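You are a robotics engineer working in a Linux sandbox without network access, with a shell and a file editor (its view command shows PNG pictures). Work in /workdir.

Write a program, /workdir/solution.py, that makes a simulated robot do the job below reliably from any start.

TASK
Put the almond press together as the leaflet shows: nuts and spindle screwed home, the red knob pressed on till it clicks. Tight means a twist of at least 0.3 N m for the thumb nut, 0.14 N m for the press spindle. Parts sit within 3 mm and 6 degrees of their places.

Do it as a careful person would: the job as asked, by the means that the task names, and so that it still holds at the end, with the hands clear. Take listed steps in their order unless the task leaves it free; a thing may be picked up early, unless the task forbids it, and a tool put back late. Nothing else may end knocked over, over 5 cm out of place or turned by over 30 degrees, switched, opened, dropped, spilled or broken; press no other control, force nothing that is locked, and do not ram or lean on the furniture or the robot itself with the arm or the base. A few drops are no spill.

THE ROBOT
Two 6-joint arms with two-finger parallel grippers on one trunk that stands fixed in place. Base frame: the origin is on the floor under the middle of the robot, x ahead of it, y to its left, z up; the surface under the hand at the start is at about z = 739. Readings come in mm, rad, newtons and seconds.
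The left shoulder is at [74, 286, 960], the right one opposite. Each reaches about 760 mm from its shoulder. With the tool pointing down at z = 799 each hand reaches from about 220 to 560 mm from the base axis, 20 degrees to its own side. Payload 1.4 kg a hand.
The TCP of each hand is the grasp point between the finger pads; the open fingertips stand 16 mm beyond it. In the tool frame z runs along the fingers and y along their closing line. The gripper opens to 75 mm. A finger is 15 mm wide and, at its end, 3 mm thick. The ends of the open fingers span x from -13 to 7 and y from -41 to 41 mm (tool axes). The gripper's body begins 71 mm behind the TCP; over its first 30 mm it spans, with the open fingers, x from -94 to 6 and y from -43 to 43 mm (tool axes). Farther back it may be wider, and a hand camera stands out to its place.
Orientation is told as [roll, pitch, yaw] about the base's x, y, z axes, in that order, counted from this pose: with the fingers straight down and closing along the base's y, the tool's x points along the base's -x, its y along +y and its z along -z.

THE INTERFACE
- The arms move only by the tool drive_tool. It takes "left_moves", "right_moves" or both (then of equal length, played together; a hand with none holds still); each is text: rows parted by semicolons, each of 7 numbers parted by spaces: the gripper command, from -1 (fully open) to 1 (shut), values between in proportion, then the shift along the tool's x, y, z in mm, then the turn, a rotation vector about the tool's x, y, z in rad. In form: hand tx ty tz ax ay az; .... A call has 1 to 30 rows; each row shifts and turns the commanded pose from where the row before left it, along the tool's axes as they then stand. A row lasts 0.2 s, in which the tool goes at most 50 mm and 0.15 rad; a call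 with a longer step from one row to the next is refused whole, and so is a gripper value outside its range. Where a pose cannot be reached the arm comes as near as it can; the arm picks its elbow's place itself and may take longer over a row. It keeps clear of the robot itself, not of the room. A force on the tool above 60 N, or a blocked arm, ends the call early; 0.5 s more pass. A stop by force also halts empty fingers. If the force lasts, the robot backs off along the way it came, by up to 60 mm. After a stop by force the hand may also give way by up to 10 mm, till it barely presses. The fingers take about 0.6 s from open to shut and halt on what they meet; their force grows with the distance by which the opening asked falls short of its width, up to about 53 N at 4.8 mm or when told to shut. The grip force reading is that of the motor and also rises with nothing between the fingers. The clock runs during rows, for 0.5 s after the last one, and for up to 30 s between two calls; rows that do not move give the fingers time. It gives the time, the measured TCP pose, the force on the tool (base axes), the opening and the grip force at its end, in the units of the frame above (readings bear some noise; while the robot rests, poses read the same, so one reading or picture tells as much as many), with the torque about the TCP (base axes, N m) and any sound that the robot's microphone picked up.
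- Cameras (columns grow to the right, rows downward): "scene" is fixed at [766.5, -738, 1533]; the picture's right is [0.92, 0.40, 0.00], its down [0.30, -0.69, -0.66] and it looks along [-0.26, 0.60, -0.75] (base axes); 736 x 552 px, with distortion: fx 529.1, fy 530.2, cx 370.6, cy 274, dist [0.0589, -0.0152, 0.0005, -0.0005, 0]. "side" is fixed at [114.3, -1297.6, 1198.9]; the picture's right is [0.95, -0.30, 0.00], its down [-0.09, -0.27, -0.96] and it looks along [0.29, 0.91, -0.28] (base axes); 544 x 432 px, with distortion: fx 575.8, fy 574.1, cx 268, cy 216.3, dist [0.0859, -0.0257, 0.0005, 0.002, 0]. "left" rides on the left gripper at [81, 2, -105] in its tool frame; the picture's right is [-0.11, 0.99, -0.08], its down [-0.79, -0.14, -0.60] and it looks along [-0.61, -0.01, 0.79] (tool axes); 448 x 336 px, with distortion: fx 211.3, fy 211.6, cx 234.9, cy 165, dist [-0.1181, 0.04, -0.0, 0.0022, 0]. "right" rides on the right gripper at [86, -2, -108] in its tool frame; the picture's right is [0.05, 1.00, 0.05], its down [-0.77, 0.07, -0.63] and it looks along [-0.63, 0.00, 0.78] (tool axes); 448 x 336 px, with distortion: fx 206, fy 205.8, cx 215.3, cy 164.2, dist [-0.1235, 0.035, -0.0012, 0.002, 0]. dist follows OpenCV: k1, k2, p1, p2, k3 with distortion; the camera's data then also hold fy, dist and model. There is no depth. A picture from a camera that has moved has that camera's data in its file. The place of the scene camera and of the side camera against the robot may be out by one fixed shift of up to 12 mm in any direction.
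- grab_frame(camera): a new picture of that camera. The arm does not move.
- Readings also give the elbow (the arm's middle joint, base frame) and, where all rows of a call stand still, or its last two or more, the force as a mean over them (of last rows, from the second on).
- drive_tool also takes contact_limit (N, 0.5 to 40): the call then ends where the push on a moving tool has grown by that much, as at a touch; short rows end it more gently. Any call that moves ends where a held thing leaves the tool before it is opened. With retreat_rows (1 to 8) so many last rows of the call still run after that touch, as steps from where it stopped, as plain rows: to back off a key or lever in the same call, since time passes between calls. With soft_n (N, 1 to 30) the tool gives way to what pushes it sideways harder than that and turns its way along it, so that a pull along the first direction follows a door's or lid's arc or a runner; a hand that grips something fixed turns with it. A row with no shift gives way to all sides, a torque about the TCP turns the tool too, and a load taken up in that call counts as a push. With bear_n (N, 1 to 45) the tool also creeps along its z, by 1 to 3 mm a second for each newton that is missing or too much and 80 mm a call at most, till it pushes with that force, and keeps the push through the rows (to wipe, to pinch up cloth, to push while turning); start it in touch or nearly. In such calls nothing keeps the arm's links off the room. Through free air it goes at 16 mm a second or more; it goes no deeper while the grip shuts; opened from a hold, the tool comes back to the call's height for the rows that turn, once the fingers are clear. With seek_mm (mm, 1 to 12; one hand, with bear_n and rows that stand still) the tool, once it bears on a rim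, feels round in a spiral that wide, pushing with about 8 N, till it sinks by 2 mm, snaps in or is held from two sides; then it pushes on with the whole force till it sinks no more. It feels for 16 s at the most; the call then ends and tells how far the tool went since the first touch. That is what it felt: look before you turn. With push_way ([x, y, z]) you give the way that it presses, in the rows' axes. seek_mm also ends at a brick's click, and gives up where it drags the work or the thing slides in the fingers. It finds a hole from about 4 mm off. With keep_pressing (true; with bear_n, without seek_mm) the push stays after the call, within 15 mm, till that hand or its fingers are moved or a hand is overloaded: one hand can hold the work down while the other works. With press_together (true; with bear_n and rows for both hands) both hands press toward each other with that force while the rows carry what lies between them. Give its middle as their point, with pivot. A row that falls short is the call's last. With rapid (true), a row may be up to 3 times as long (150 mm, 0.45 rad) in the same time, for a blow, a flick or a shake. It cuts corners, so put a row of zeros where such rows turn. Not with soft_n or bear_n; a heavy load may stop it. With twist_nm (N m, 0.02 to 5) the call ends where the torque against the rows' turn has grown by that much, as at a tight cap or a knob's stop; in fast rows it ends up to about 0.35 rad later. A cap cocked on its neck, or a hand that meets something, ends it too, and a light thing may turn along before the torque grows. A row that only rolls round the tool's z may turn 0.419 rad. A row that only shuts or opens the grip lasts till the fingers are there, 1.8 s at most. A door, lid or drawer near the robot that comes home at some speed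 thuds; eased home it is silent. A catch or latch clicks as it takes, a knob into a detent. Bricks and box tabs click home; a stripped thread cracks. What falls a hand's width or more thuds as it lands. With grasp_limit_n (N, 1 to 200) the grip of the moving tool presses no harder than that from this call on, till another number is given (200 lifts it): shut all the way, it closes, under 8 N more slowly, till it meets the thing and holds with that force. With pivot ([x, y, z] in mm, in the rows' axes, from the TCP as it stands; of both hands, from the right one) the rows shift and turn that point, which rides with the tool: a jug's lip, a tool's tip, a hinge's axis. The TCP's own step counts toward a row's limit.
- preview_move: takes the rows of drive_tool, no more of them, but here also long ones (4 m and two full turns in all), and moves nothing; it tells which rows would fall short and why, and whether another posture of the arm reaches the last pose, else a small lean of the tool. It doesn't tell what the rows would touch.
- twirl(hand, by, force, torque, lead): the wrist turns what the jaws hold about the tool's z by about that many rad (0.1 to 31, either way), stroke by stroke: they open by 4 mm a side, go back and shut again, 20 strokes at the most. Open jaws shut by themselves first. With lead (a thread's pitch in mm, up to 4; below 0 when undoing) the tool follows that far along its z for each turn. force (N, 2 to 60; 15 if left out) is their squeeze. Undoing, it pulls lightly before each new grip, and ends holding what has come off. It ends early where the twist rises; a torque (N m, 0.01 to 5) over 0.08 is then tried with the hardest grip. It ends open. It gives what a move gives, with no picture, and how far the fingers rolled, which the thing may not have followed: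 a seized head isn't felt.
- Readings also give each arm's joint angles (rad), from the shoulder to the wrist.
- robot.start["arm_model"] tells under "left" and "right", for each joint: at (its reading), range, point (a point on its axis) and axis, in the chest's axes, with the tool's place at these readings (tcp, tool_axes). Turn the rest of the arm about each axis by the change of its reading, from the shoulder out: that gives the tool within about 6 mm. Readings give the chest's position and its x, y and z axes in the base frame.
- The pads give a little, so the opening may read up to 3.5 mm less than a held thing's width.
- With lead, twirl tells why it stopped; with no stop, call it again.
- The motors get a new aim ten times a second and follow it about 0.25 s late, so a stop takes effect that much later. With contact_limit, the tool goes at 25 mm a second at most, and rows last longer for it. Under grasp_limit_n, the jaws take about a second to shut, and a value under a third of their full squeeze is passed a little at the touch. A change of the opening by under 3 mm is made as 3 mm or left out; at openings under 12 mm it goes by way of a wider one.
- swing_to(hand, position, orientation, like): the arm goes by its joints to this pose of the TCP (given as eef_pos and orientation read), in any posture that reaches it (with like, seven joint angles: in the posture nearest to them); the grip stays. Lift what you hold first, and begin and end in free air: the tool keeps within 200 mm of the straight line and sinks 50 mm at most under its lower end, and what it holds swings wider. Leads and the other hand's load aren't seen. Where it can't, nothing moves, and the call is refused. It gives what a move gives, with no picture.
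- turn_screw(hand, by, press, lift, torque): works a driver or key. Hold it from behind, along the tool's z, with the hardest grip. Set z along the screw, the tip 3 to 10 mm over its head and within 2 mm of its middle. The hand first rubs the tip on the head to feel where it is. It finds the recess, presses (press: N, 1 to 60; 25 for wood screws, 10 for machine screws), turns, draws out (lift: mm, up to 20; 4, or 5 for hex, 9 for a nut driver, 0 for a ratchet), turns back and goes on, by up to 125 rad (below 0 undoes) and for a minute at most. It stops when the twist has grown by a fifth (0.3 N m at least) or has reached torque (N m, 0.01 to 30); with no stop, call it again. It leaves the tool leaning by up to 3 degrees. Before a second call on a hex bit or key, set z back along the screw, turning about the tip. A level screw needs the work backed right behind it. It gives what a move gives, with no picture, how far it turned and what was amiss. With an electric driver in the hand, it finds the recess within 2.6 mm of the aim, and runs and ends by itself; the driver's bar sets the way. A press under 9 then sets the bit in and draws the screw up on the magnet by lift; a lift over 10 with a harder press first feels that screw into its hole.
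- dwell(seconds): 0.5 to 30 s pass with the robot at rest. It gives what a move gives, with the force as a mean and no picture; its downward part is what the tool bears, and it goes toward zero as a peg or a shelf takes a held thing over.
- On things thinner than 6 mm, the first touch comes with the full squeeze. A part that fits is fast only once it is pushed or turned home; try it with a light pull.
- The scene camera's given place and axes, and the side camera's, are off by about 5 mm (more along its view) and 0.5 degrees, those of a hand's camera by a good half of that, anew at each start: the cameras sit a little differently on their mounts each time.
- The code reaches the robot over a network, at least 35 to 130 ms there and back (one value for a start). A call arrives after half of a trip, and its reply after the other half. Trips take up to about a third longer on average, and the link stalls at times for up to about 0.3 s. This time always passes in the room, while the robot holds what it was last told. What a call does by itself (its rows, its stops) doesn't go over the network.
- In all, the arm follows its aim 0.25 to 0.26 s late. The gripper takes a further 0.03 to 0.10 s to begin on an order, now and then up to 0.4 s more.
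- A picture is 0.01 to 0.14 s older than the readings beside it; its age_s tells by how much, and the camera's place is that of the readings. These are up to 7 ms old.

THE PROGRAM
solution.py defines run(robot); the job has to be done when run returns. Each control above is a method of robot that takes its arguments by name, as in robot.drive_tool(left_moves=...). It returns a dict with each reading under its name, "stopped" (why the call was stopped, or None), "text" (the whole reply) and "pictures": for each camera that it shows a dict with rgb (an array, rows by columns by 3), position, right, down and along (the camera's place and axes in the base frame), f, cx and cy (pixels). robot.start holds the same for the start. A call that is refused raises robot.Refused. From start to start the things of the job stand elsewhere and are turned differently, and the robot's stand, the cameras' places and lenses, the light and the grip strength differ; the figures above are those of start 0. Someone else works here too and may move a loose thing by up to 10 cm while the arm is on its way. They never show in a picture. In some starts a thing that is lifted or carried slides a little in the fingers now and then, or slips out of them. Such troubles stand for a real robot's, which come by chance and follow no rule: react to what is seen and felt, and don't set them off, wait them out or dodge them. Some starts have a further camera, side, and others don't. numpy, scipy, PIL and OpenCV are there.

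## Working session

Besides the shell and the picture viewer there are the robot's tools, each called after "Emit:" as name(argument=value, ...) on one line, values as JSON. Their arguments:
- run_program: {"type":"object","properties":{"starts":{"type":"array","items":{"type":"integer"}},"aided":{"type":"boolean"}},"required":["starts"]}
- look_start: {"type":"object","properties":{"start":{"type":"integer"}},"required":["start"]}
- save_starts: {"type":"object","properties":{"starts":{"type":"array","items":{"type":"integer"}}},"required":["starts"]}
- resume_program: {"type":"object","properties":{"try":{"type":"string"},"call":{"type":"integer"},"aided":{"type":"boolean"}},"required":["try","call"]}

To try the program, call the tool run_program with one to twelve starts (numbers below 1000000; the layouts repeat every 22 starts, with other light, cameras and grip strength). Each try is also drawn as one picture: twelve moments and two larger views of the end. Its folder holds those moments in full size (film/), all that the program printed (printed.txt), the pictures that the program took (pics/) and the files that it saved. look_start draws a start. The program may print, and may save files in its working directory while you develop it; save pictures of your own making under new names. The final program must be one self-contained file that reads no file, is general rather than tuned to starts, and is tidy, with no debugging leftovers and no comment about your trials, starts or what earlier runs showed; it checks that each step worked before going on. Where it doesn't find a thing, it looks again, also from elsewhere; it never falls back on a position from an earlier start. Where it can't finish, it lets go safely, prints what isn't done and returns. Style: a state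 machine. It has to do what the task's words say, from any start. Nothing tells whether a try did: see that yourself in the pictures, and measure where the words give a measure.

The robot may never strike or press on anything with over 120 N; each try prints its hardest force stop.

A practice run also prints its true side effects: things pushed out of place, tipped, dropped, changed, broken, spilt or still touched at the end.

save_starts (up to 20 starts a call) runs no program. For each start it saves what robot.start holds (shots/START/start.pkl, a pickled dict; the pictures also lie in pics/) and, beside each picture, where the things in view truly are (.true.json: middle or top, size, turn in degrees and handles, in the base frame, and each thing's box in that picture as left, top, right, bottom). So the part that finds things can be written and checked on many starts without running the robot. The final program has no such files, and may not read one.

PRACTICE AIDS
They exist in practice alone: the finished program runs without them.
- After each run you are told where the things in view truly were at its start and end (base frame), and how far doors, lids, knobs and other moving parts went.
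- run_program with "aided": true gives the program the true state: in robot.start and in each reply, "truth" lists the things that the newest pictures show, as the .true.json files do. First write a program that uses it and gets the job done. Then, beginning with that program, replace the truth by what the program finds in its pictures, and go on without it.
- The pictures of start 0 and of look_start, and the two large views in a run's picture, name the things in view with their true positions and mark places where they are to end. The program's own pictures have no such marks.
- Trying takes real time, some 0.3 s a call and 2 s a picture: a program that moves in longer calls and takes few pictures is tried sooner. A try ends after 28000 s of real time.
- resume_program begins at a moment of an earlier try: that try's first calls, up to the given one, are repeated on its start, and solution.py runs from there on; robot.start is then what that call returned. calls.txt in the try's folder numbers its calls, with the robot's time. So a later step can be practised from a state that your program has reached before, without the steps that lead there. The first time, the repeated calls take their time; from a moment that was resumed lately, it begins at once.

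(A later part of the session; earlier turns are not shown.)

```bash
cd /workdir; cat src/70_gripping.py src/80_arranging.py src/82_raking.py
```

```text
# ---------------------------------------------------------------- choosing grips

# How each part is held: the height of the fingertips on it, its width there, the room to leave beside each
# finger, the squeeze (N), its weight (N), and into how many like positions it can be turned.
Hold = collections.namedtuple("Hold", "tip width room squeeze weight turns")
HOLDS = {
    "cup": Hold(20, 51, 9, 25, 0.3, 36), "strainer": Hold(13, 54.6, 9, 30, 0.2, 36), "pan": Hold(7, 3, 9, 200, 0.8, 1),
    "sieve": Hold(6.5, 9, 9, 200, 0.4, 36), "basket": Hold(38, 3, 9, 200, 0.6, 36), "ram": Hold(48, 22.8, 8, 200, 0.4, 36),
    "cap": Hold(2.5, 31.2, 8, 200, 0.1, 36), "tube": Hold(56, 19, 9, 200, 0.4, 36), "yoke": Hold(2.5, 30.6, 8, 200, 1.0, 2),
    "nut": Hold(4, 28, 8, 200, 0.2, 36), "spindle": Hold(57, 26.2, 8, 200, 0.5, 36), "knob": Hold(3, 54.6, 9, 200, 0.2, 36)}
BITE = np.array([0.5, 0.0, 9.0])  # the middle of the pads' ends, in tool axes
TILTS = np.radians([-25, -12, 0, 10, 20, 28, 35, 41, 46, 50, 55, 62, 70])

Plan = collections.namedtuple("Plan", "cost arm grip")


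def gape(kind):
    return min(HOLDS[kind].width + 2 * HOLDS[kind].room, WIDE_OPEN)


def headroom(thing):
    """How far above its grip the hand comes in and lifts off."""
    return 60.0 if thing.kind == "tube" else 35.0 + (thing.seat.depth if thing.seat else 0)


def spins(count):
    return pose(rz(np.arange(count) * 2 * PI / count))


def grip_pose(tip, toward, tilt):
    """The tool's pose with the pads over the point `tip`, and their lowest corner level with it."""
    R = hand_axes(toward, tilt)
    return pose(R, tip + UP * (5.7 * math.cos(tilt) + 8 * abs(math.sin(tilt))) - R @ BITE)


def grips(thing):
    """Tool poses in a thing's frame that hold it, and the turns of the thing that leave them as good."""
    size, hold = thing.scale.value[0], HOLDS[thing.kind]
    if thing.kind == "spindle" and lean(thing.T) > 1:
        level = thing.T[:3, :3].T @ rz(bearing(thing.T[:3, 2]))
        axes = [level @ hand_axes(toward, tilt) for toward in (0, PI) for tilt in np.radians(np.arange(-32, 47, 6))]
        round_head = [pose(R, -R @ (BITE - 2 * UP)) for R in axes]
        on_its_flats = [pose(level) @ grip_pose(size * 6.5 * UP - 1.5 * heading(toward), toward, tilt)
                        for toward in (-1.75, -PI / 2, -1.4, 1.4, PI / 2, 1.75) for tilt in np.radians([35, 42, 48, 52, 55])]
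        return shift(z=size * 62.5) @ np.array(round_head + on_its_flats), spins(1)
    if thing.kind == "pan":
        places = [(47, a + b, s) for a in (0, PI / 2, PI) for b in (-0.35, -0.17, 0, 0.17, 0.35) for s in (-1, 1)]
    elif thing.kind in ("basket", "yoke"):
        places = [(36.3 * (thing.kind == "basket"), PI / 2, s) for s in (-1, 1)]
    else:
        places = [(0, 0, 0)]
    poses = [grip_pose(size * (r * heading(a) + hold.tip * UP), a + s * PI / 2, tilt) for r, a, s in places for tilt in TILTS]
    return np.array(poses), spins(hold.turns if hold.turns > 2 else 1)


def effort(space, poses, rise, opening):
    """How awkward it is to come straight down on each of some tool poses from `rise` mm above; inf if it can't be."""
    arm, shape = space.arm, poses.shape[:-2]
    poses = poses.reshape(-1, 4, 4)
    q = arm.solve(np.array([shift(z=share * rise) @ poses for share in (0, 0.4, 1)]))
    cost, able = np.full(len(poses), np.inf), np.flatnonzero(roomy(arm, q).all(0))
    if len(able):
        q = q[:, able]
        middles, radii = arm.balls(q.reshape(-1, 6), opening)
        radii = radii + np.minimum(0.06 * norm(middles[0] - poses[able[0], :3, 3]) - 1.5, 4)
        gaps = space.gaps(middles, radii, table=False).reshape(3, -1).min(0)
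        floor = (middles[:len(able), :, 2] - radii)[:, radii > 9].min(-1) - space.level
        slant = np.arccos(-poses[able, 2, 2].clip(-1, 1))
        strain = (0.5 * q[0, :, 4] ** 2 + 0.15 * q[0, :, 5] ** 2 + np.maximum(1 - q[..., 2].min(0), 0) ** 2 * 3
                  + (slant - 0.15) ** 2 + 2 / (1 + np.maximum(gaps, 0) / 2))
        cost[able] = np.where((gaps > -0.5) & (floor > 0), strain, np.inf)
    return cost.reshape(shape)


class Grips:
    """The ways to hold a thing, and the effort of taking it so with either arm where it now lies."""

    def __init__(self, world, thing, without=()):
        self.thing, self.arms, self.without = thing, list(world.arms.values()), [thing, *without]
        poses, self.turns = grips(thing)
        hand = np.vstack([HAND_BALLS, *([*apply(arm.camera.value, [0, 0, -12]), 19] for arm in self.arms)])
        self.poses = np.array([T for T in poses
                               if (thing.body(np.eye(4)).distance(apply(T, hand[:, :3])) > hand[:, 3] + 4).all()])
        self.taking = self.efforts(thing.T @ self.turns, headroom(thing))

    def efforts(self, places, rise, extra=(), narrower=0.0):
        """By arm, by pose of the thing and by grip."""
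        return np.array([effort(Space(arm, but=self.without, extra=extra, alone=True), places[..., None, :, :] @ self.poses,
                                rise, gape(self.thing.kind) - narrower) for arm in self.arms])

    def fitting(self, seat):
        """The effort of taking the thing into a seat, by arm and by grip."""
        places = seat.pose() @ spins(HOLDS[self.thing.kind].turns)
        steep = (places[:, None] @ self.poses)[..., 2, 2] < -0.45
        return np.where(steep, self.efforts(places, seat.depth + 14, narrower=6), np.inf).min(1)

    def plan(self, later=0.0):
        """The easiest way to take the thing, counting the efforts that follow. None if there is none."""
        costs = self.taking.min(1) + later
        arm, grip = np.unravel_index(costs.argmin(), costs.shape)
        if costs.min() < np.inf:
            return Plan(costs.min(), self.arms[arm], self.turns[self.taking[arm, :, grip].argmin()] @ self.poses[grip])
        return None


def hindrance(world, thing):
    """The loose part that most keeps the hands from a thing, or None."""
    loose = [other for other in world.known() if other.kind in HOLDS and not other.seat and other is not thing]
    plan = Grips(world, thing, without=loose).plan()
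    if not plan:
        return None
    (middles,), radii = plan.arm.balls(plan.arm.solve(thing.T @ plan.grip)[None], gape(thing.kind))
    gaps = {other: (other.body().distance(middles) - radii).min() for other in loose}
    return min((other for other in loose if gaps[other] < 10), key=gaps.get, default=None)


def handiest(arm, targets, rise):
    """Of some poses for the held thing, the one that the arm takes it to most easily."""
    efforts = effort(Space(arm, alone=True), targets @ inv(arm.held.value), rise, arm.opening + 8)
    if efforts.min() == np.inf:
        raise Trouble(f"the {arm.held.kind} cannot be set down as it is held")
    return efforts.argmin()
# ---------------------------------------------------------------- making room and bringing things within reach

FINISHED_PRESS = [*SHAPES["base"][:2], Round(MESH, 49, BLOCK_Z, 135, at=(0, AXIS_Y)),
                  box(GREEN, (-94, 94), (AXIS_Y - 16, AXIS_Y + 16), (BLOCK_Z, ROD_Z)),
                  Round(STEEL, 14, ROD_Z, 265, at=(0, AXIS_Y))]
THREADS = np.array([(0, AXIS_Y, 0), (-ROD_X, AXIS_Y, 0), (ROD_X, AXIS_Y, 0)])
BASE_CORNERS = np.array([(x, y, 0) for x in (-95, 95) for y in (-95, 95)])


def site_margins(world, sites):
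    """By how many mm the base, at each of some poses, has its threads under an upright hand, stands on the table,
    and keeps off the robot's stand."""
    threads, corners = (apply(sites, world.size * points) for points in (THREADS, BASE_CORNERS))
    reach = np.array([arm.reach(threads) for arm in world.arms.values()])
    turnable = np.minimum([395, 440, 440] - reach, reach - 200).max(0)
    return np.array([turnable.min(-1), world.top.inside(corners).min(-1) + 48, corners[..., 0].min(-1) - 175])


def off_line(points, a, b):
    """Level distance of points from the line between two others."""
    points, way = (points - a)[..., :2], (b - a)[:2]
    return norm(points - np.clip(points @ way / (way @ way), 0, 1)[..., None] * way)


def lane_gaps(base, sites, points):
    """How near the base comes to some points, by stage of its straight way and by site."""
    places = apply(inv(base.T), points)[:, :2]
    ways = np.linspace(0, 1, 12)[:, None, None] * apply(inv(base.T), sites[:, :3, 3])[:, :2]
    return abs(places - ways[:, :, None]).max(-1) - 95 * base.scale.value[0]


def choose_site(world):
    """Where the base is best drawn to, and the parts that are in its way."""
    base = world.the("base")
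    spots = CELLS[::3, ::3].reshape(-1, 2)
    sites = pose(base.T[:3, :3], np.column_stack([spots, np.full(len(spots), base.at[2])]))
    sites = np.concatenate([some[site_margins(world, some).min(0) > least] for some, least in ((base.T[None], 0), (sites, 15))])
    threads, ways = apply(sites, THREADS), norm(sites[:, :3, 3] - base.at)
    far_reach = np.max([arm.reach(threads[:, 0]) for arm in world.arms.values()], axis=0)
    costs, in_way = 0.003 * ways + 3.0 * (ways > 0) + 0.012 * np.maximum(far_reach - 440, 0), {}
    costs += np.maximum([60, 48, 0] - site_margins(world, sites).T, 0) @ [0.02, 0.05, 0]
    for thing in world.known():
        if thing.kind not in ("base", "tube") and not thing.seat:
            skin = thing.body().skin()
            gaps = lane_gaps(base, sites, skin).min(-1)
            blocks = (gaps < np.minimum(gaps[0] - 1, 22)).any(0)
            if thing.kind in HOLDS:
                arm = min(world.arms.values(), key=lambda arm: arm.reach(skin).min())
                under_arm = off_line(threads, SHOULDER[arm.side], thing.at).min(-1) < np.where(ways > 0, 105, 85)
                costs += blocks + 0.5 * np.clip(1 - gaps[-1] / 70, 0, 1) + 6 * under_arm * (arm.reach(skin).min() > 660)
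                in_way[thing] = blocks
            else:
                costs += 30 * blocks + 2 * np.clip(1 - gaps[-1] / 90, 0, 1)
    if not len(costs) or costs.min() > 30:
        raise Trouble("there is no place for the base within reach")
    return sites[costs.argmin()], [thing for thing, blocks in in_way.items() if blocks[costs.argmin()]]


def free_places(world, thing, site, count):
    """Poses for a thing on the table, with room about them and off the base's way to its site; and their drawbacks."""
    base, cells = world.the("base"), CELLS[:140:2, ::2]
    points = np.column_stack([cells.reshape(-1, 2), np.full(cells[..., 0].size, world.level + 8)])
    room = np.min([lane_gaps(base, site[None], points).min((0, 1)) - 10, world.top.inside(points) + 20, points[:, 0] - 160,
                   *(other.body().distance(points) for other in world.known() if other is not thing)], axis=0)
    reach = np.min([arm.reach(points) for arm in world.arms.values()], axis=0)
    spots = world.rng.permutation(points[(room > 35) & (abs(reach - 380) < 130)])[:12 * count]
    places = pose(rz(world.rng.uniform(0, 2 * PI, len(spots))), spots - 8 * UP) @ resting(thing)
    index = np.rint((apply(places, thing.body(np.eye(4)).skin())[..., :2] - cells[0, 0]) / (2 * CELL)).astype(int)
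    gaps = room[np.ravel_multi_index(index.T, cells.shape[:2], mode="clip")].min(0)
    order = np.argsort(-np.minimum(gaps, 45), kind="stable")[:count]
    order = order[gaps[order] > 15]
    return places[order], 20 / np.minimum(gaps[order], 80) + 0.0005 * norm(spots[order] - thing.at)


def resting(thing):
    return SPINDLE_LYING if thing.kind == "spindle" else np.eye(4)


def plan_relay(world, ways, site, seat=None):
    """A plan to take a thing, and a pose to set it down at from which it can go on to its seat. None if there is none."""
    thing = ways.thing
    places, drawbacks = free_places(world, thing, site, 30 if len(ways.turns) > 1 else 40 if thing.kind == "pan" else 400)
    if not len(places):
        return None
    there = ways.efforts(places[:, None] @ ways.turns, 35, [Body(FINISHED_PRESS, site, world.size)]).min(2)
    bringing = (ways.taking.min(1)[:, None] + there).min((0, 2))
    onward = (there + (ways.fitting(seat)[:, None] if seat else 0)).min((0, 2))
    best = (bringing + np.minimum(onward, 30 + 0.01 * norm(places[:, :3, 3] - site[:3, 3])) + drawbacks).argmin()
    plan = ways.plan(there[:, best])
    return plan and (plan, places[best])


def handles(size):
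    """Grips on the base: the tool's pose in its frame, the width held, and how much worse than the best it steers."""
    for toward, tilt in itertools.product((-PI / 2, PI / 2), TILTS):
        yield grip_pose(size * np.array([0, -18.9, BLOCK_Z + 2]), toward, tilt), 34.2, 0.0
    for rod, toward, tilt, z in itertools.product(THREADS[1:], ALL_ROUND, TILTS, (115, 135, 155)):
        yield grip_pose(size * (rod + z * UP), toward, tilt), 7.6, 2 + 0.01 * z


def drag(world, site):
    """Draws the base over the table to its site."""
    base = world.the("base")
    poses, widths, drawbacks = (np.array(column) for column in zip(*handles(world.size)))
    plans = []
    for arm, width in itertools.product(world.arms.values(), set(widths)):
        spaces = Space(arm, alone=True), Space(arm, but=[base], extra=[base.body(site)], alone=True)
        costs = drawbacks[widths == width] + sum(effort(space, T @ poses[widths == width], 30 if width > 20 else 70, width + 18)
                                                 for space, T in zip(spaces, (base.T, site)))
        plans.append((costs.min(), width, arm, poses[widths == width][costs.argmin()]))
    cost, width, arm, grip = min(plans, key=lambda plan: plan[0])
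    if cost == np.inf:
        raise Trouble("neither hand can take hold of the base")
    rise = 30 if width > 20 else 70
    tuck(world.other(arm))
    arm.asked = WIDE_OPEN
    travel(arm, arm.solve(shift(z=rise) @ base.T @ grip))
    if not still_there(world, arm.side, base):
        search(world, base)
        return
    arm.asked = width + 18
    grasp(arm, base.T @ grip, rise - 8, width * world.size, HARDEST)
    pull = 3.0
    for _ in range(10):
        way = gap(base.T, site) * [1, 1, 0, 0, 0, 1]
        if norm(way[:3]) < 10:
            break
        step, before = way * min(1, 50 / norm(way[:3])), arm.T
        arm.follow(arm.line(nudge(base.T, step) @ grip, 25.0), wrench=np.array([*pull * unit(step[:3]), 0, 0, 0]))
        moved = gap(before, arm.T) * [1, 1, 0, 0, 0, 0]
        pull = np.clip(pull + 0.12 * (step - moved)[:3] @ unit(step[:3]), 0, 10)
        base.correct(moved)
        base.loosen(base.play(arm.T[:3, 3], flat(2, 0.15)))
        measure(world, ["scene", arm.side], [base])
    arm.relax()
    arm.open(width + 18)
    withdraw(arm, rise)
    if not still_there(world, arm.side, base):
        search(world, base)
# ---------------------------------------------------------------- drawing in what lies too far off to grip

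# Where a fingertip may be laid on a part: the ends of a line in the part's axes, how high its top is above them,
# and by how much (rad) it turns when pulled a mm across that line there.
BACKS = {"yoke": ([(-85, 0, 0), (85, 0, 0)], 12.5, [-0.004, 0.004]), "spindle": ([(0, 0, 14), (0, 0, 40)], 4, [0.01, 0.007]),
         **{kind: (np.zeros((2, 3)), top, [0, 0]) for kind, top in
            (("knob", 14.5), ("cap", 12.5), ("nut", 15.5), ("sieve", 19.8), ("strainer", 15))}}
FINGERTIP = np.array([0.5, 0.0, 14.0])
BEARING_DOWN = 4.0  # N

Pull = collections.namedtuple("Pull", "cost arm tool way outcome")


def pulls(arm, thing, count):
    """Random pulls at a thing: the tool's first pose, its way and the thing's last pose."""
    world, outward = arm.world, bearing(thing.at - SHOULDER[arm.side])
    draw = functools.partial(world.rng.uniform, size=count)
    ends, top, rates = BACKS[thing.kind]
    (first, last), shares = apply(thing.T, world.size * np.array(ends)), draw(0, 1)
    spots, bearings = first + shares[:, None] * (last - first) + world.size * top * UP, draw(-PI, PI)
    if thing.kind == "spindle":
        spots += 8 * heading(outward)
        bearings = bearing(last - first) + PI * (bearings > 0) + draw(-0.15, 0.15)
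    ways = draw(30, 110)[:, None] * rz(bearings)[:, :, 0]
    turns = rz(np.interp(shares, [0, 1], rates) * np.cross(unit(last - first), ways)[:, 2])
    R = hand_axes(outward + draw(-0.4, 0.4), draw(0.2, 1.05), np.sign(draw(-1, 1)) * draw(1.3, 1.6))
    return pose(R, spots - R @ FINGERTIP), ways, pose(turns, spots + ways) @ pose(p=-spots) @ thing.T


def remoteness(thing, places):
    """How far out a wrist has to go for a thing at some poses. For a long thing the hand can lean only along it."""
    middles = apply(places, [[0, 0, 62.5 * (thing.kind == "spindle")]])[:, 0]
    outward = np.array([(middles - shoulder) * [1, 1, 0] for shoulder in SHOULDER.values()])
    along = places[:, :3, 0] if thing.kind == "yoke" else unit(outward)
    return (norm(outward) - 150 * abs((unit(outward) * along).sum(-1))).min(0)


def plan_pulls(arm, thing):
    """The pulls that an arm can make with nothing in its way."""
    body, space = Body(SHAPES[thing.kind], thing.T, arm.world.size), Space(arm, but=[thing], alone=True)
    tools, ways, outcomes = pulls(arm, thing, 12000)
    q = arm.solve(np.array([pose(p=way) @ tools for way in (5 * UP, ways / 2, ways, 30 * UP)]))
    far, (far_now,) = (np.maximum(remoteness(thing, places), 440) for places in (outcomes, thing.T[None]))
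    able = np.flatnonzero(roomy(arm, q).all(0) & (far <= far_now))[:800]
    if not len(able):
        return []
    middles, radii = arm.balls(q[:, able].reshape(-1, 6), 0.0)
    clear = np.minimum(space.gaps(middles, radii, table=False), (middles[..., 2] - radii)[:, radii > 9].min(1) - space.level)
    clear = clear.reshape(4, -1).min(0)
    fouls = (body.distance(np.vstack(middles[:len(able)])).reshape(-1, len(radii)) < radii).any(1)
    skin = thing.body(np.eye(4)).skin()
    now, then = apply(thing.T, skin)[None], apply(outcomes[able], skin)
    room = [space.gaps(points, np.zeros(len(skin)), table=False) for points in (now, (now + then) / 2, then)]
    costs = 0.03 * far[able] + 30 / np.clip(clear, 1, 25) + 60 / np.maximum(room[2], 1) + 1 / q[0, able, 2]
    free = ~fouls & (clear > 7) & (np.minimum(room[1], room[2]) > min(room[0][0] - 1, 15))
    return [Pull(cost, arm, tools[i], ways[i], outcomes[i]) for cost, i in zip(costs[free], able[free])]


def best_pull(world, ways):
    """Of the pulls at a thing, the one after which it is most easily gripped."""
    thing = ways.thing
    plans = sorted((plan for arm in world.arms.values() if thing.kind in BACKS for plan in plan_pulls(arm, thing)),
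                   key=lambda plan: plan.cost)
    if not plans:
        raise Trouble(f"the {thing.kind} is out of reach")
    plans = plans[:5] + plans[5::1 + len(plans) // 20]
    efforts = ways.efforts(np.array([plan.outcome for plan in plans])[:, None] @ ways.turns, 35).min((0, 2, 3))
    return plans[(np.minimum(efforts, 5) + [plan.cost for plan in plans]).argmin()]


def draw_in(world, thing, plan):
    """Lays the shut fingertips on a thing and slides it to a handier place."""
    arm, planned = plan.arm, thing.T
    tuck(world.other(arm))
    arm.asked = WIDE_OPEN
    travel(arm, arm.solve(shift(z=30) @ plan.tool))
    if still_there(world, arm.side, thing):
        T, outcome = (thing.T @ inv(planned) @ T for T in (plan.tool, plan.outcome))
        wrench = np.array([*BEARING_DOWN * (0.4 * unit(plan.way) - UP), 0, 0, 0])
        arm.shut(HARDEST)
        arm.move(shift(z=8) @ T, speed=25.0, within=3.0)
        arm.follow(arm.line(T, 8.0), wrench=wrench * [0, 0, 1, 0, 0, 0])
        arm.follow(arm.through([pose(p=share * plan.way) @ T for share in eased(28)]), wrench=wrench)
        withdraw(arm, 35)
        thing.put(world.table, outcome, np.zeros(6))
    search(world, thing)
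```

```bash
cd /workdir; cat src/85_fastening.py src/15_shapes.py dev/x_job.py dev/hooks.py dev/build.py dev/l.sh; cat dev/x_e1.py
```

```text
# ---------------------------------------------------------------- screwing and pressing

# For each threaded part: where the pads bite on it, its pitch, its way from the thread's start to home,
# the twist (N m) that counts as tight, and the twist to stop at.
Thread = collections.namedtuple("Thread", "bite pitch travel tight enough")
THREADED = {"nut": Thread(12.5, 1.25, 8.7, 0.3, 0.5), "spindle": Thread(63.5, 3.0, 9.5, 0.14, 0.3)}
STROKE = 1.7


def watch_press(world, cameras):
    """Measures the press as it stands, which a hand may have pushed a little."""
    base = world.the("base")
    base.loosen(flat(1.0, 0.012))
    return measure(world, cameras, [base, *(thing for thing in world.known() if thing.seat)])


class Screwing:
    """Turns a part down its thread from above, stroke by stroke."""

    def __init__(self, world, thing):
        self.world, self.thing, self.thread = world, thing, THREADED[thing.kind]
        self.arm = min(world.arms.values(), key=lambda arm: abs(arm.reach(thing.at) - 300))
        self.toward = bearing(thing.at - SHOULDER[self.arm.side])
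        self.gape = HOLDS[thing.kind].width + 20
        self.advance = self.thread.pitch * STROKE / PI

    def tool(self, roll, lift=0.0):
        """The tool's pose at a roll of the wrist, as upright as the wrist can bend."""
        R = hand_axes(self.toward, np.arange(0, 0.25, 0.005), roll)
        poses = pose(R, self.thing.at + UP * (self.thread.bite * self.world.size + lift) - R @ BITE)
        return poses[np.isnan(self.arm.solve(poses)[:, 0]).argmin()]

    def left(self):
        """How far (mm) the part seems to be from home."""
        return self.thing.at[2] - self.thing.seat.pose(-self.thread.travel)[2, 3]

    def roll(self, end, step=0.125, sink=0.0):
        start = self.angle()
        shares = np.linspace(0, 1, 2 + int(abs(end - start) / step))[1:]
        poses = [self.tool(start + share * (end - start), -share * sink) for share in shares]
        self.arm.follow(self.arm.through(poses), settle=0, touching=True)

    def angle(self):
        return rotvec(hand_axes(self.toward).T @ self.arm.T[:3, :3])[2]

    def twist(self):
        """The torque against the wrist's turn, with its own friction."""
        return self.world.reply[f"{self.arm.side}_wrist_torque"][2]

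    def shut(self, squeeze):
        self.arm.shut(squeeze)
        if abs(self.arm.opening - HOLDS[self.thing.kind].width * self.world.size) > 4:
            raise Trouble(f"the jaws missed the {self.thing.kind}")

    def come(self):
        arm = self.arm
        tuck(self.world.other(arm))
        arm.asked = self.gape
        travel(arm, arm.through([self.tool(-STROKE, 25)])[0])
        watch_press(self.world, [arm.side, "scene"])
        arm.move(self.tool(-STROKE), speed=30.0, within=2.0)

    def go_back(self, sunk):
        """Lets go of the part, which should have gone down by so much, and winds the wrist back."""
        self.thing.correct(np.array([0, 0, -sunk, 0, 0, 0]))
        self.thing.loosen(flat(0.1, height=0.3 * self.thread.pitch, tip=0.003))
        self.arm.open(self.gape)
        self.roll(-STROKE)
        watch_press(self.world, [self.arm.side])

    def stroke(self, squeeze):
        """One quick turn of the wrist, with a squeeze so light that the pads slip once the part is home."""
        self.shut(squeeze)
        with contextlib.suppress(Slip):
            self.roll(STROKE, sink=self.advance + 0.5)
        self.go_back(self.advance)

    def tighten(self):
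        """Turns in small steps with the hardest grip. Gives the greatest twist that the part has taken."""
        self.roll(0.1 - STROKE, 0.025)
        friction, most, asked = np.clip(self.twist(), 0.07, 0.15), 0.0, self.angle()
        self.shut(HARDEST)
        with contextlib.suppress(Slip):
            while asked < STROKE and most < self.thread.enough:
                asked += 0.05 if self.twist() - friction > 0.06 or asked < 0.25 - STROKE else 0.15
                self.roll(asked, 0.05)
                most = max(most, self.twist() - friction)
                if most > self.thread.tight + 0.08 and self.twist() - friction < 0.75 * most:
                    break
            self.arm.relax()
        self.go_back(self.advance * (asked + STROKE) / (2 * STROKE))
        return most


def press_on(world, thing):
    """Presses a part down with the shut fingertips, harder and harder. True once it has clicked."""
    arm = min(world.arms.values(), key=lambda arm: arm.reach(thing.at))

    def tool(height):
        # At this tilt the push runs through the wrist.
        R = hand_axes(bearing(thing.at - SHOULDER[arm.side]), 0.17)
        return pose(R, thing.point(z=15)[:3, 3] + height * UP - R @ [6, 0, 15])

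    tuck(world.other(arm))
    arm.asked = 8.0
    travel(arm, arm.through([tool(15)])[0])
    watch_press(world, [arm.side, "scene"])
    arm.move(tool(4), speed=20.0, within=2.0)
    arm.follow(arm.line(tool(-2), 10.0), touching=True)
    for force in range(8, 50, 8):
        if "snap" not in world.heard:
            arm.follow(arm.through([tool(-3)] * 4), wrench=np.array([0, 0, -force, 0, 0, 0]))
    arm.relax()
    withdraw(arm, 25)
    return "snap" in world.heard
# ---------------------------------------------------------------- the kit, at its nominal size

# In the base's axes x runs from rod to rod and the cup's shelf lies toward -y.
AXIS_Y, ROD_X, RING_Y = 33.6, 75.0, -60.4
SHELF_Z, BLOCK_Z, ROD_Z = 19.5, 70.5, 199.0

SHAPES = {
    "base": [box(WOOD, (-95, 95), (-95, 95), (0, SHELF_Z)), box(WOOD, (-95, 95), (-26.3, 95), (SHELF_Z, BLOCK_Z)),
             Round(BRASS, 30.5, SHELF_Z + 0.5, SHELF_Z + 2.5, 25.5, (0, RING_Y), "high"),
             *[Round(STEEL, 3.8, BLOCK_Z, ROD_Z, at=(s * ROD_X, AXIS_Y)) for s in (-1, 1)],
             *[Round(BRASS, 3.8, BLOCK_Z, 78, at=(s * x, y)) for s in (-1, 1) for x, y in ((13.3, -18.9), (38.2, 72.2))]],
    "cup": [Round(CREAM, 23.3, 0, 33.5, 21, rims="low"), Round(CREAM, 25.5, 33.5, 35.8, 21.5, rims="high"),
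            Round(CREAM, 22, 0, 3, rims="")],
    "strainer": [Round(GREEN, 27.3, 14, 24.3, 24), Round(STEEL, 24, 14, 15, rims=""), Round(STEEL, 15, 0, 14, rims="")],
    "pan": [Round(GREEN, 48.5, 0, 22, 45.5), Round(GREEN, 46, 0, 3, rims=""), box(GREEN, (-8, 8), (-87.6, -46), (0.3, 11))],
    "sieve": [Round(STEEL, 38.2, 0, 3.2), Round(STEEL, 4.5, 3.2, 19.8)],
    "basket": [Round(MESH, 36.5, 0, 55, 35, rims="low"), Round(MESH, 38, 55, 57, 35, rims="high")],
    "ram": [Round(WOOD, 34.1, 0, 9.5), Round(WOOD, 11.4, 9.5, 64)],
    "cap": [Round(BLACK, 15.6, 0, 12.5)],
    "tube": [Round(STEEL, 9.5, 0, 100), hole(4.5, 100)],
    "yoke": [box(GREEN, (-93.9, 93.9), (-15.3, 15.3), (0, 12.5)), Round(BRASS, 12.6, 12.5, 19.5), hole(6, 19.5),
             hole(4.7, 12.5, (-ROD_X, 0)), hole(4.7, 12.5, (ROD_X, 0))],
    "nut": [Round(BRASS, 14, 6, 15.5), Round(BRASS, 8.5, 0, 6, rims="low"), hole(3.5, 15.5)],
    "spindle": [Round(STEEL, 5, 0, 28, rims="low"), Round(STEEL, 6, 28, 55.5, rims=""), Round(STEEL, 13.1, 55.5, 69.5),
                Round(STEEL, 4.5, 69.5, 79.5, rims="high")],
    "knob": [Round(RED, 27.3, 0, 14.5)],
    "holder": [box(WOOD, (-91, 91), (-24.1, 24.1), (0, 27.8)), hole(6, 27.8, (62.7, 0))],
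    "leaflet": [Hull(CREAM, [(x, y, z) for x in (-210, 210) for y, z in ((0, 0), (163, 266), (168, 263), (5, 0))],
                     [(0, 4), (0, 1), (4, 5), (1, 5)]),
                box(CREAM, (-190, 190), (8, 190), (0, 2), False)],
}
# The flanks of the lying spindle mirror the table, so only a grey core of it shows.
SPINDLE_CORE = [Round(SHINE, 5.5, -1, 55, rims="low"), Round(SHINE, 12, 55, 70), Round(SHINE, 4.5, 70, 80, rims="high")]


def finger(s):
    tip = [(8.9, 0, 14.7), (8.9, s * 1.0, 14.7), (-6.5, 0, 14.7), (-6.5, s * 1.0, 14.7)]
    knee = [(8.9, 0, -14.6), (8.9, s * 6.4, -14.6), (-26.2, 0, -14.6), (-26.2, s * 4, -14.6)]
    root = [(8.9, s * 23.5, -56), (-44.7, 0, -42), *itertools.product((8.9, -60), (0, s * 24), (-70,))]
    return [Hull(FINGER, tip + knee, [(0, 2), (1, 5), (2, 6)]), Hull(FINGER, knee + root, [(1, 4), (2, 5)]),
            box(FINGER, (-96, -50), (0, s * 22), (-68, -54), False)]


FINGERS = {s: finger(s) for s in (-1, 1)}
PALM = [box(FINGER, (-94, 7), (-48, 48), (-100, -61), False), Round(FINGER, 30, -200, -100, at=(-44, 0)),
        box(FINGER, (-15, 65), (-8, 8), (-124, -108), False)]
HAND_CAMERA = [box(FINGER, (-13, 13), (-13, 13), (-26, -2), False)]
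import sys,os,time,pickle,traceback,re; sys.path.insert(0,'/workdir/dev')
exec(open('/workdir/dev/aids.py').read())
np.set_printoptions(precision=1,suppress=True,linewidth=200)
USUAL=re.compile(r'^(t:|left_|right_|chest |left joints allow|right joints allow)')
class D: n=0; last=None; lastn=0; truth={}; pending=[]; w=None; f=None; depth=0; job=None; ov=True
def log(*a): print('%4d %5.0f'%(D.n,D.last['t']),' '*D.depth+' '.join(str(x) for x in a),file=D.f,flush=True)
class Dev:
    def __init__(s,r): s.r=r; s.start=r.start; s.Refused=r.Refused
    def __getattr__(s,name):
        f=getattr(s.r,name)
        def g(**kw):
            if name!='grab_frame': flush()
            try: r=f(**kw)
            except s.Refused as e: log('REFUSED',name,e); raise
            D.n+=1
            if name!='grab_frame':
                D.last,D.lastn=r,D.n
                odd=[l for l in r['text'].splitlines() if l.strip() and not USUAL.match(l) and not ('out of reach' in l and 'grasp_limit_n' in kw)]
                if odd: log('[%s]'%name,' | '.join(odd)[:400])
            if r.get('truth'):
                new={}
                for t in r['truth']: new.setdefault(t['name'],[]).append(dict(t,n=D.n))
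                for k,v in new.items(): D.truth[k]=v+[o for o in sorted(D.truth.get(k,[]),key=lambda o:-min(math.dist(o['centre'],x['centre']) for x in v))][:max(0,len(D.truth.get(k,[]))-len(v))]
            return r
        return g
def flush():
    for n,p in D.pending:
        if D.ov and D.w.known(): cv2.imwrite('ov%04d_%s.jpg'%(n,p.camera),overlay(D.w,p)[...,::-1])
    D.pending=[]
def key(r): return '%.1f_%s'%(r['t'],'_'.join('%.0f'%x for x in [*r['left_eef_pos'],*r['right_eef_pos']]))
def true_of(t):
    c=[x for v in D.truth.values() for x in v if KIND.get(x['name'])==t.kind]
    return min(c,key=lambda x:math.dist(x['centre'],centre(t))) if c else None
def err(t):
    x=true_of(t); return centre(t)-x['centre'] if x else np.full(3,np.nan)
def tell(t,ref=None):
    x=true_of(t); ref=ref or D.w.the('base')
    s='%s at %s lean %.1f'%(t.kind,t.at.round(),np.degrees(lean(t.T)))
    if x: s+=' | relerr %s tilt %s yaw %s/%.0f%s'%(err(t)-(err(ref) if ref is not t else 0),x['tilt'],x['yaw'],np.degrees(bearing(t.T[:3,0])),'' if x['n']>=D.lastn else ' STALE')
    return s
class Pk(pickle.Pickler):
    def persistent_id(s,o):
        if isinstance(o,Dev): return 'ROBOT'
        if isinstance(o,type) and globals().get(o.__name__) is o and o.__module__==Job.__module__: return o.__name__
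class Upk(pickle.Unpickler):
    def persistent_load(s,n): return D.robot if n=='ROBOT' else globals()[n]
def wrapf(owner,name,after=None,before=None):
    f=owner[name] if isinstance(owner,dict) else getattr(owner,name)
    def g(*a,**k):
        if before: log('>',name,before(*a,**k))
        D.depth+=1
        try: r=f(*a,**k)
        finally: D.depth-=1
        if after: log('<',name,after(r,*a,**k))
        return r
    g.__name__=name
    if isinstance(owner,dict): owner[name]=g
    else: setattr(owner,name,g)
_picture=World.picture
def picture(s,c):
    p=_picture(s,c); D.pending.append((D.n,p)); return p
World.picture=picture
def force(a): return 'F %s M %s'%(np.array(D.last[a.side+'_ft_force']),D.last[a.side+'_wrist_torque'])
G=globals()
exec(open('/workdir/dev/hooks.py').read())
def run(robot):
    D.f=open('dev.log','w'); D.robot=R=Dev(robot); D.last=robot.start
    if robot.start['t']>0:
        import glob
        vec=lambda k:np.array([float(x) for x in k.split('_')]); me=vec(key(robot.start))
        path=min(glob.glob('/workdir/ck/*.pkl'),key=lambda p:norm((vec(p.split('/')[-1][:-4])-me)*[3,1,1,1,1,1,1]))
        job,D.n,D.truth=Upk(open(path,'rb')).load(); D.lastn=D.n; job.world.read(robot.start); log('RESUME',path,key(robot.start)); refresh(job)
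    else: job=Job(R)
    D.w,D.job=job.world,job
    try:
        while job.state:
            flush(); w=job.world; w.reply={k:v for k,v in w.reply.items() if k!='pictures'}
            path='/workdir/ck/%s.pkl'%key(D.last)
            if D.n and not os.path.exists(path): Pk(open(path,'wb')).dump((job,D.lastn,D.truth))
            log('== %s %s (ck %d) cpu %.0f'%(job.state.__name__,job.thing.kind if job.thing else '',D.lastn,time.process_time()))
            if stop_at(job): break
            job.step()
    except Exception: log(traceback.format_exc()); print(traceback.format_exc()[-300:])
    for c in ('left','right','scene'): job.world.picture(c)
    flush(); log('END')
    for t in job.world.known():
        if t.seat: log(tell(t),'seat off',t.at-t.seat.pose()[:3,3],true_of(t) and true_of(t)['foot_top_z'])
def off(f): return 'off %s h %.1f %s'%((f.thing.at-f.seat.pose()[:3,3])[:2],f.height(),force(f.arm))
wrapf(G,'survey',lambda r,w,*a,**k:'size %.3f level %.1f '%(w.size,w.level)+tell(w.the('base')))
wrapf(G,'choose_site',lambda r,w:(r[0][:2,3],[t.kind for t in r[1]]))
wrapf(G,'still_there',lambda r,w,c,t:(r,tell(t),'size %.3f level %.1f'%(w.size,w.level)))
wrapf(World,'track',lambda r,w,p,t,d:(t.kind,r and round(r,2)))
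wrapf(G,'measure',lambda r,w,c,ts:' '.join('%s %.2f'%(t.kind,q) for t,q in r.items())+(' '+tell(ts[0]) if len(ts)==1 else ''))
wrapf(G,'grasp',lambda r,a,T,*x:'%s miss %s open %.1f tilt %.0f q %s %s'%(a.side,gap(a.T,T)[:3],a.opening,180-np.degrees(lean(T)),a.q,force(a)))
wrapf(G,'carry',lambda r,a,T:tell(a.held)+' q %s'%a.q)
wrapf(G,'search',lambda r,w,t:tell(t),lambda w,t:t.kind)
wrapf(G,'look_at',lambda r,a,p,*x,**k:(r,'dist %.0f'%norm(a.camera.T[:3,3]-p)))
wrapf(Fitting,'watch',lambda r,f:off(f)+' '+tell(f.thing,f.seat.host))
for n in ('line_up','dip','lower'): wrapf(Fitting,n,lambda r,f,*a:off(f))
def truez(t):
    x=true_of(t); b=true_of(D.w.the('base')); return 'true %s yaw %s tilt %s base %s %s'%(x['foot_top_z'],x['yaw'],x['tilt'],b['centre'][:2],b['yaw']) if x else ''
wrapf(Screwing,'stroke',lambda r,s,*a:'left %.1f %s'%(s.left(),truez(s.thing)))
TW=[]
_tw=Screwing.twist
def tw(s): TW.append('%.2f'%_tw(s)); return _tw(s)
Screwing.twist=tw
wrapf(Screwing,'tighten',lambda r,s:'%.2f left %.1f %s\n%d '%(r,s.left(),truez(s.thing),D.n)+' '.join(TW.pop(0) for _ in list(TW)))
wrapf(G,'press_on',lambda r,w,t:(r,truez(t)))
def refresh(job):
    for a in job.world.arms.values(): a.__dict__.setdefault('push',np.zeros(6))
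    job.seats=[Seat(k,job.world.the(h),p,d) for k,h,p,d in STEPS][len(STEPS)-len(job.seats):]
def stop_at(job): return False
import glob,sys
def source(upto='99'):
    return '\n\n'.join(open(f).read().rstrip('\n')+'\n' for f in sorted(glob.glob('/workdir/src/*.py')) if f.split('/')[-1][:2]<=upto)
if __name__=='__main__':
    s=source()
    for f in sys.argv[1:]: s+='\n\n'+open(f).read()
    open('/workdir/solution.py','w').write(s); compile(s,'solution.py','exec'); print(len(s.splitlines()),'lines')
#!/bin/bash
# l.sh RUN [from-call] [to-call]: compact log
awk -v a=${2:-0} -v b=${3:-99999} '($1+0>=a && $1+0<=b) || /Trouble|Error/' /workdir/runs/$1*/dev.log | grep -v '^ *File\|^ *[~^]\|< measure.*cup\|track\|== choose\|look_at' | sed -E 's/ M \[[^]]*\]//; s/ at \[[^]]*\]//; s/ yaw [-0-9.]+\/[-0-9]+//; s/ +/ /g; s/\[ /[/g; s/cpu [0-9]+//; s/, .size.*//' | cut -c1-170

_roll=Screwing.roll
def roll(s,end,step=0.125,sink=0.0):
    _roll(s,end,step,sink)
    if step==0.05:
        if s.twist()>0.16: s.world.picture('right')
        log('roll %.3f %.3f tw %.2f op %.1f'%(end,s.angle(),s.twist(),s.arm.opening),truez(s.thing))
Screwing.roll=roll
def stop_at(job): return job.state.__name__=='tick_off'
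```

```bash
cd /workdir; cat src/60_finding.py; cat dev/aids.py
```

```text
# ---------------------------------------------------------------- finding things

CELL = 5.0
CELLS = np.stack(np.meshgrid(np.arange(80, 950, CELL), np.arange(-950, 850, CELL), indexing="ij"), -1)
TABLE_WIDTH, TABLE_DEPTH = 1300.0, 700.0
CORE = (abs(CELLS - [480, -50]) < [200, 480]).all(-1)

# For each kind, the boldest and largest first: the height and the half sides (or the radius) of the patch that it
# makes when seen from above, and the bearings to try it at.
ALL_ROUND = np.arange(24) * PI / 12
PATCHES = {
    "knob": (10, [27], [0]), "pan": (12, [46], ALL_ROUND), "yoke": (10, [94, 16], ALL_ROUND[:12]),
    "base": (30, [100, 100], ALL_ROUND), "leaflet": (0, [215, 70], np.radians(np.arange(-99, -80, 3))),
    "strainer": (18, [27], [0]), "holder": (20, [92, 28], ALL_ROUND[:12]), "tube": (0, [], [0]),
    "ram": (12, [33], [0]), "nut": (10, [14], [0]), "cap": (8, [16], [0]), "sieve": (3, [38], [0]),
    "basket": (30, [42], [0]), "cup": (20, [28], [0]), "spindle": (10, [40, 13], ALL_ROUND)}
BOLD = ("knob", "pan", "yoke", "base", "strainer", "nut")
CRISPNESS = {"leaflet": -1, "base": -0.05, "cap": 0.2, "knob": 0.1, "pan": 0.1, "sieve": 0.12, "basket": 0.06}
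SPINDLE_LYING = shift(z=10.7) @ pose(ry(math.radians(81.7))) @ shift(z=-40)
HOLDER_SEATS = [(x, 0, 4.8) for x in (-62.7, 0, 62.7)]


class View:
    """A picture with the readings that belong to it, for searching the table."""

    def __init__(self, world, camera):
        self.world, self.reply, self.picture = world, world.reply, world.picture(camera)
        self.settled = camera == "scene"
        self.fix()

    def fix(self):
        """Takes the camera's pose as now believed, and tells the picture's tones from the table's."""
        self.camera, self.robot = self.world.cameras[self.picture.camera].T, self.world.robot_bodies()
        tones = np.log(self.picture.rgb) @ OPPONENT.T
        self.busy = cv2.GaussianBlur(norm(self.picture.slopes(1.0)[..., ::3]), (0, 0), 1.5)
        pixels, shows = self.cells(0)
        core = shows & CORE
        u, v = (pixels[core] if core.sum() > 100 else pixels[shows]).astype(int).T
        plain = self.busy[v, u] <= np.median(self.busy[v, u])
        self.tones = tones - np.median(tones[v[plain], u[plain]], axis=0)

    def screens(self):
        return self.robot + [thing.body() for thing in self.world.known()]

    def cells(self, height):
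        """Where the cells of a level plane show in the picture, and which do so apart from all that is known."""
        picture = self.picture
        points = np.dstack([CELLS, np.full(CELLS.shape[:2], self.world.level + height)])
        pixels = np.ascontiguousarray(picture.project(apply(inv(self.camera), points)), np.float32)
        grid = np.stack(np.meshgrid(*(np.arange(2, n + 3, 5) for n in picture.size)), -1)
        ranges = cast(self.screens(), self.camera[:3, 3], picture.rays(grid) @ self.camera[:3, :3].T, -9.0)[0]
        u, v = (np.clip(pixels, 0, picture.size - 1) // 5).astype(int).transpose(2, 0, 1)
        return pixels, picture.within(pixels, 2) & (ranges > 1e5).reshape(grid.shape[:2])[v, u]

    def oddness(self):
        """For each pixel, how unlike the bare table it is (0 to 1)."""
        return np.minimum(np.maximum(self.busy / 0.25, norm(self.tones * np.float32([1, 3, 2]))), 1)

    def likeness(self, stuff):
        """For each pixel, how much it looks like some stuff (0 to 1)."""
        tone = np.float32(TONES[stuff])
        if norm(tone) < 0.55:
            return self.oddness()
        share = self.tones @ tone / (tone @ tone)
        astray = norm(self.tones - share[..., None] * tone) / (0.25 + 0.5 * norm(self.tones))
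        return np.clip(1.3 * share, 0, 1) * np.exp(-astray ** 2)


def overhead(views, height, measure):
    """A measure of the views' pixels, as a mean over the cells of a level plane, and which cells were seen."""
    total, count = np.zeros((2, *CELLS.shape[:2]), np.float32)
    for view in views:
        pixels, shows = view.cells(height)
        total += shows * cv2.remap(measure(view), pixels, None, cv2.INTER_LINEAR)
        count += shows
    return total / np.maximum(count, 1), count > 0


class Top:
    """The table's top, from the steps between plain and odd that its near edge and its ends make."""

    def __init__(self, views):
        oddness, seen = overhead(views, 0, View.oddness)
        places = np.arange(-1100, 1100, CELL)

        def rises(along, chosen):
            total, count = (np.histogram(along[chosen], places, weights=cells[chosen])[0] for cells in (oddness, 1.0 * seen))
            mean = total / np.maximum(count, 1)
            outer, inner = (np.mean([np.roll(mean, -k) for k in steps], axis=0) for steps in ((0, 0, 1, 2), range(-8, -1)))
            return (outer - 1.5 * inner) * np.minimum(count, np.roll(count, 8))

        fits = []
        for yaw in np.radians(np.arange(-36, 37)):
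            u, v = np.moveaxis(CELLS @ rz(yaw)[:2, :2], -1, 0)
            near_rises = rises(-u, abs(v - v[CORE].mean()) < 550) * (abs(places[1:] + 200) < 150)
            near = -places[near_rises.argmax()]
            left, right = (rises(s * v, abs(u - near - 250) < 230) for s in (1, -1))
            widths = places[1:, None] + places[1:]
            ends = (left[:, None] + right) * (abs(widths - TABLE_WIDTH) < 0.05 * TABLE_WIDTH)
            i, j = np.unravel_index(ends.argmax(), ends.shape)
            fits.append((near_rises.max() + ends.max(), yaw, near, places[i], -places[j]))
        _, self.yaw, self.near, self.left, self.right = max(fits)

    def walls(self):
        """What may stand beyond the table's ends and its back."""
        back, high = self.near + TABLE_DEPTH, (0, 2000)
        spans = (((0, back), (self.left, self.left + 200)), ((self.near, back), (self.right - 250, self.right - 50)),
                 ((back, back + 200), (self.right, self.left)))
        return [Body([box(TABLE, *span, high, False)], pose(rz(self.yaw))) for span in spans]

    def inside(self, points):
        """How far points lie within the top's edges."""
        u, v = np.moveaxis(np.asarray(points)[..., :2] @ rz(self.yaw)[:2, :2], -1, 0)
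        return np.min([u - self.near, self.near + TABLE_DEPTH - u, self.left - v, v - self.right], axis=0)


def likely_poses(world, views, kind):
    """Poses on the table at which a patch of this kind's colour and size stands out most."""
    height, halves, yaws = PATCHES[kind]
    like, seen = overhead(views, height, lambda view: view.likeness(SHAPES[kind][0].stuff))
    n = round(norm(halves) / CELL) + 6
    around = CELL * np.stack(np.mgrid[-n:n + 1, -n:n + 1], -1)
    resting = {"spindle": SPINDLE_LYING, "leaflet": shift(y=-halves[-1])}.get(kind, np.eye(4))
    on_top = world.top.inside(CELLS) > 0
    if kind == "leaflet":
        on_top, yaws = (world.top.inside(CELLS) > 100) & (world.top.inside(CELLS - [450, 0]) > 0), yaws + world.top.yaw
    for yaw in yaws:
        local = around @ rz(yaw)[:2, :2]
        beyond = norm(around) - halves if len(halves) == 1 else (abs(local) - halves).max(-1)
        inner, outer = np.float32(beyond <= 1), np.float32((beyond > 1) & (beyond < 27))
        if kind == "leaflet":
            outer *= local[..., 1] < -20
        like_in, like_out, seen_in, seen_out = (cv2.filter2D(np.float32(cells), -1, kernel / kernel.sum())
                                                for cells in (like, seen) for kernel in (inner, outer))
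        merit = on_top * (like_in / (seen_in + 0.3) - (like_out + 0.02) / (seen_out + 0.05))
        for _ in range(8 if len(yaws) == 1 else 3 if kind == "spindle" else 1):
            spot = CELLS[np.unravel_index(merit.argmax(), merit.shape)]
            yield merit.max(), pose(rz(yaw), [*spot, world.level]) @ resting
            merit[norm(CELLS - spot) < 35] = 0


class Guess:
    """A pose at which a thing might be, and how well the views bear it out."""

    def __init__(self, thing, T, views, patch=0.0):
        self.thing, self.T, self.views, self.patch, self.merit = thing, T, views, patch, 0.0

    def outlines(self):
        body = self.thing.body(self.T)
        near = [view for view in self.views if view.picture.within(
            view.picture.project(apply(inv(view.camera), body.middle)), -0.5 * body.extent)]
        outlines = {view: Outline(view.picture, view.camera, body, view.known) for view in near}
        return {view: outline for view, outline in outlines.items() if outline.border.sum() >= 6}

    def best_views(self, count):
        outlines = self.outlines()
        return sorted(outlines, key=lambda view: -outlines[view].border.sum() * outlines[view].shown ** 2)[:count]

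    def improve(self, sigmas, rng):
        outlines = list(self.outlines().values())
        self.merit = 0.0
        if outlines:
            modes = np.diag(sigmas)[:, sigmas > 0.051]
            motions = [outline.motion(self.T[:3, 3]) @ modes for outline in outlines]
            drawn = best_draw(outlines, motions, rng)
            self.T = nudge(self.T, modes @ drawn)
            weights = np.array([outline.shown ** 2 for outline in outlines])
            merits = [outline.merit(motion @ drawn) for outline, motion in zip(outlines, motions)]
            self.edge = weights @ merits / (weights.sum() + 0.2)
            self.merit = self.edge + 0.3 * self.patch
        return self


def find(world, thing, views, least):
    """Looks for a thing all over the table, and notes where it is if a guess has at `least` this merit."""
    rng, holder = world.rng, world.the("holder")
    turn = 0.06 * (len(PATCHES[thing.kind][2]) > 1)
    if thing.kind == "tube":
        likely, doubt = [(0.5, holder.point(*seat)) for seat in HOLDER_SEATS if holder.found], flat(2)
    else:
        likely, doubt = list(likely_poses(world, views, thing.kind)), flat(16, 1.5 * turn) if turn else flat(7)
    likely = [(patch, T) for patch, T in likely if patch > 0.03 and not overlaps(world, thing, T, -8)]
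    likely = [(patch, T) for patch, T in likely if patch > 0.3 * max(patch for patch, _ in likely)]
    if not turn and thing.kind != "tube":
        likely += [(patch, pose(p=16 * heading(k * PI / 2)) @ T) for patch, T in likely[:2] for k in range(4)]
    for view in views:
        view.known = view.screens()
    guesses, chosen = [], {}
    for patch, T in likely:
        cell = tuple(thing.body(T).middle[:2] // 60)
        if cell not in chosen:
            chosen[cell] = Guess(thing, T, views).best_views(6)
        guesses.append((Guess(thing, T, chosen[cell][:2], patch).improve(doubt, rng), chosen[cell]))
    guesses = [pair for pair in guesses if not overlaps(world, thing, pair[0].T)]
    guesses = [Guess(thing, guess.T, shown, guess.patch).improve(flat(2, turn / 2), rng)
               for guess, shown in sorted(guesses, key=lambda pair: -pair[0].merit)[:5]]
    best = max(guesses, key=lambda guess: guess.merit, default=None)
    thing.guesses = guesses
    if best and best.merit >= least + CRISPNESS.get(thing.kind, 0):
        thing.put(world.table, best.T, flat(60, turn))
        thing.found = True
    return thing.found


def overlaps(world, thing, T, room=-2.0):
    body = thing.body(T)
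    points = body.middle[None] if thing.kind in ("tube", "leaflet") else np.vstack([body.middle, body.skin()])
    return any(other.distance(points).min() < room or norm(other.middle - body.middle) < 25
               for other in (other.body() for other in world.known()))


def calibrate(world, views):
    """Fits the known things to the views, which tells how the cameras and the arms truly stand."""
    now = world.reply
    if any(view.settled for view in views if view.picture.camera != "scene"):
        world.belief.spread *= 2  # the same pictures must not count twice
    for view in views:
        world.read(view.reply)
        arm = world.arms.get(view.picture.camera)
        if arm:
            world.fit(view.picture, [Finger(arm, s) for s in (-1, 1)])
        before = world.belief.save()
        view.qualities = qualities = world.anchor(view.picture, roam=0 if view.settled else np.inf)
        weights = [3 if thing.kind == "base" else 1 for thing in qualities]
        if np.dot(weights, [quality - 0.5 for quality in qualities.values()]) < 0.6:
            world.belief.restore(before)
        else:
            view.settled = True
    for view in views:
        world.read(view.reply)
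        view.fix()
    world.read(now)


def make_out(world, views):
    """Finds the bold things in the fixed camera's views, sets the other views by them, and finds the rest."""
    def richness(view):
        shown = sum(Outline(view.picture, view.camera, thing.body(), view.robot).shown for thing in world.known())
        return shown + 100 * (view.picture.camera == "scene")

    for cameras, kinds, least in (("scene", BOLD, 0.42), ("scene left right", PATCHES, 0.36),
                                  ("scene left right", PATCHES, 0.26)):
        missing = [thing for kind in kinds for thing in world.all(kind) if not thing.found]
        if missing:
            used = [view for view in views if view.picture.camera in cameras]
            world.top = Top(used)
            world.walls = world.top.walls()
            for thing in missing:
                find(world, thing, used, least)
            calibrate(world, sorted(views, key=richness, reverse=True))
np.set_printoptions(precision=2,suppress=True,linewidth=200)
KIND={'press base':'base','catch cup':'cup','cup strainer':'strainer','drip pan':'pan','sieve plate':'sieve','pulp basket':'basket','press ram':'ram','thrust cap':'cap','press yoke':'yoke','spacer tube':'tube','press spindle':'spindle','press knob':'knob','thumb nut':'nut','spindle holder':'holder','almond press leaflet':'leaflet'}
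HEIGHT=dict(base=200,cup=36.7,strainer=24.9,pan=23,sieve=20.2,basket=57.6,ram=65.3,cap=13.4,yoke=20.2,tube=100.7,spindle=79.7,knob=15.3,nut=16.3,holder=28.8,leaflet=266)
def centre(t,T=None): return apply(t.T if T is None else T,t.scale.value*[0,dict(pan=-19.7,leaflet=96).get(t.kind,0),HEIGHT[t.kind]/2])
def terr(t,truth,T=None):
    c=[centre(t,T)-x['centre'] for x in truth if KIND.get(x['name'])==t.kind]
    return min(c,key=norm) if c else np.full(3,np.nan)
def overlay(w,pic,z=2,things=None):
    im=cv2.resize(np.clip(pic.rgb-12,0,255).astype('uint8'),None,fx=z,fy=z,interpolation=cv2.INTER_CUBIC)
    for s in w.sightings(pic,(things or w.known())+[Finger(a,s) for a in w.arms.values() for s in(-1,1)]):
        o=s.outline; off,cl=o.match(2)
        for u,f,c in zip(o.pixels,off,cl): cv2.circle(im,tuple(np.rint(((u+.5)*z-.5)*16).astype(int)),10,(0,255,255) if abs(f)<1.2 and c>.25 else (255,0,255),-1,cv2.LINE_AA,4)
    return im
```

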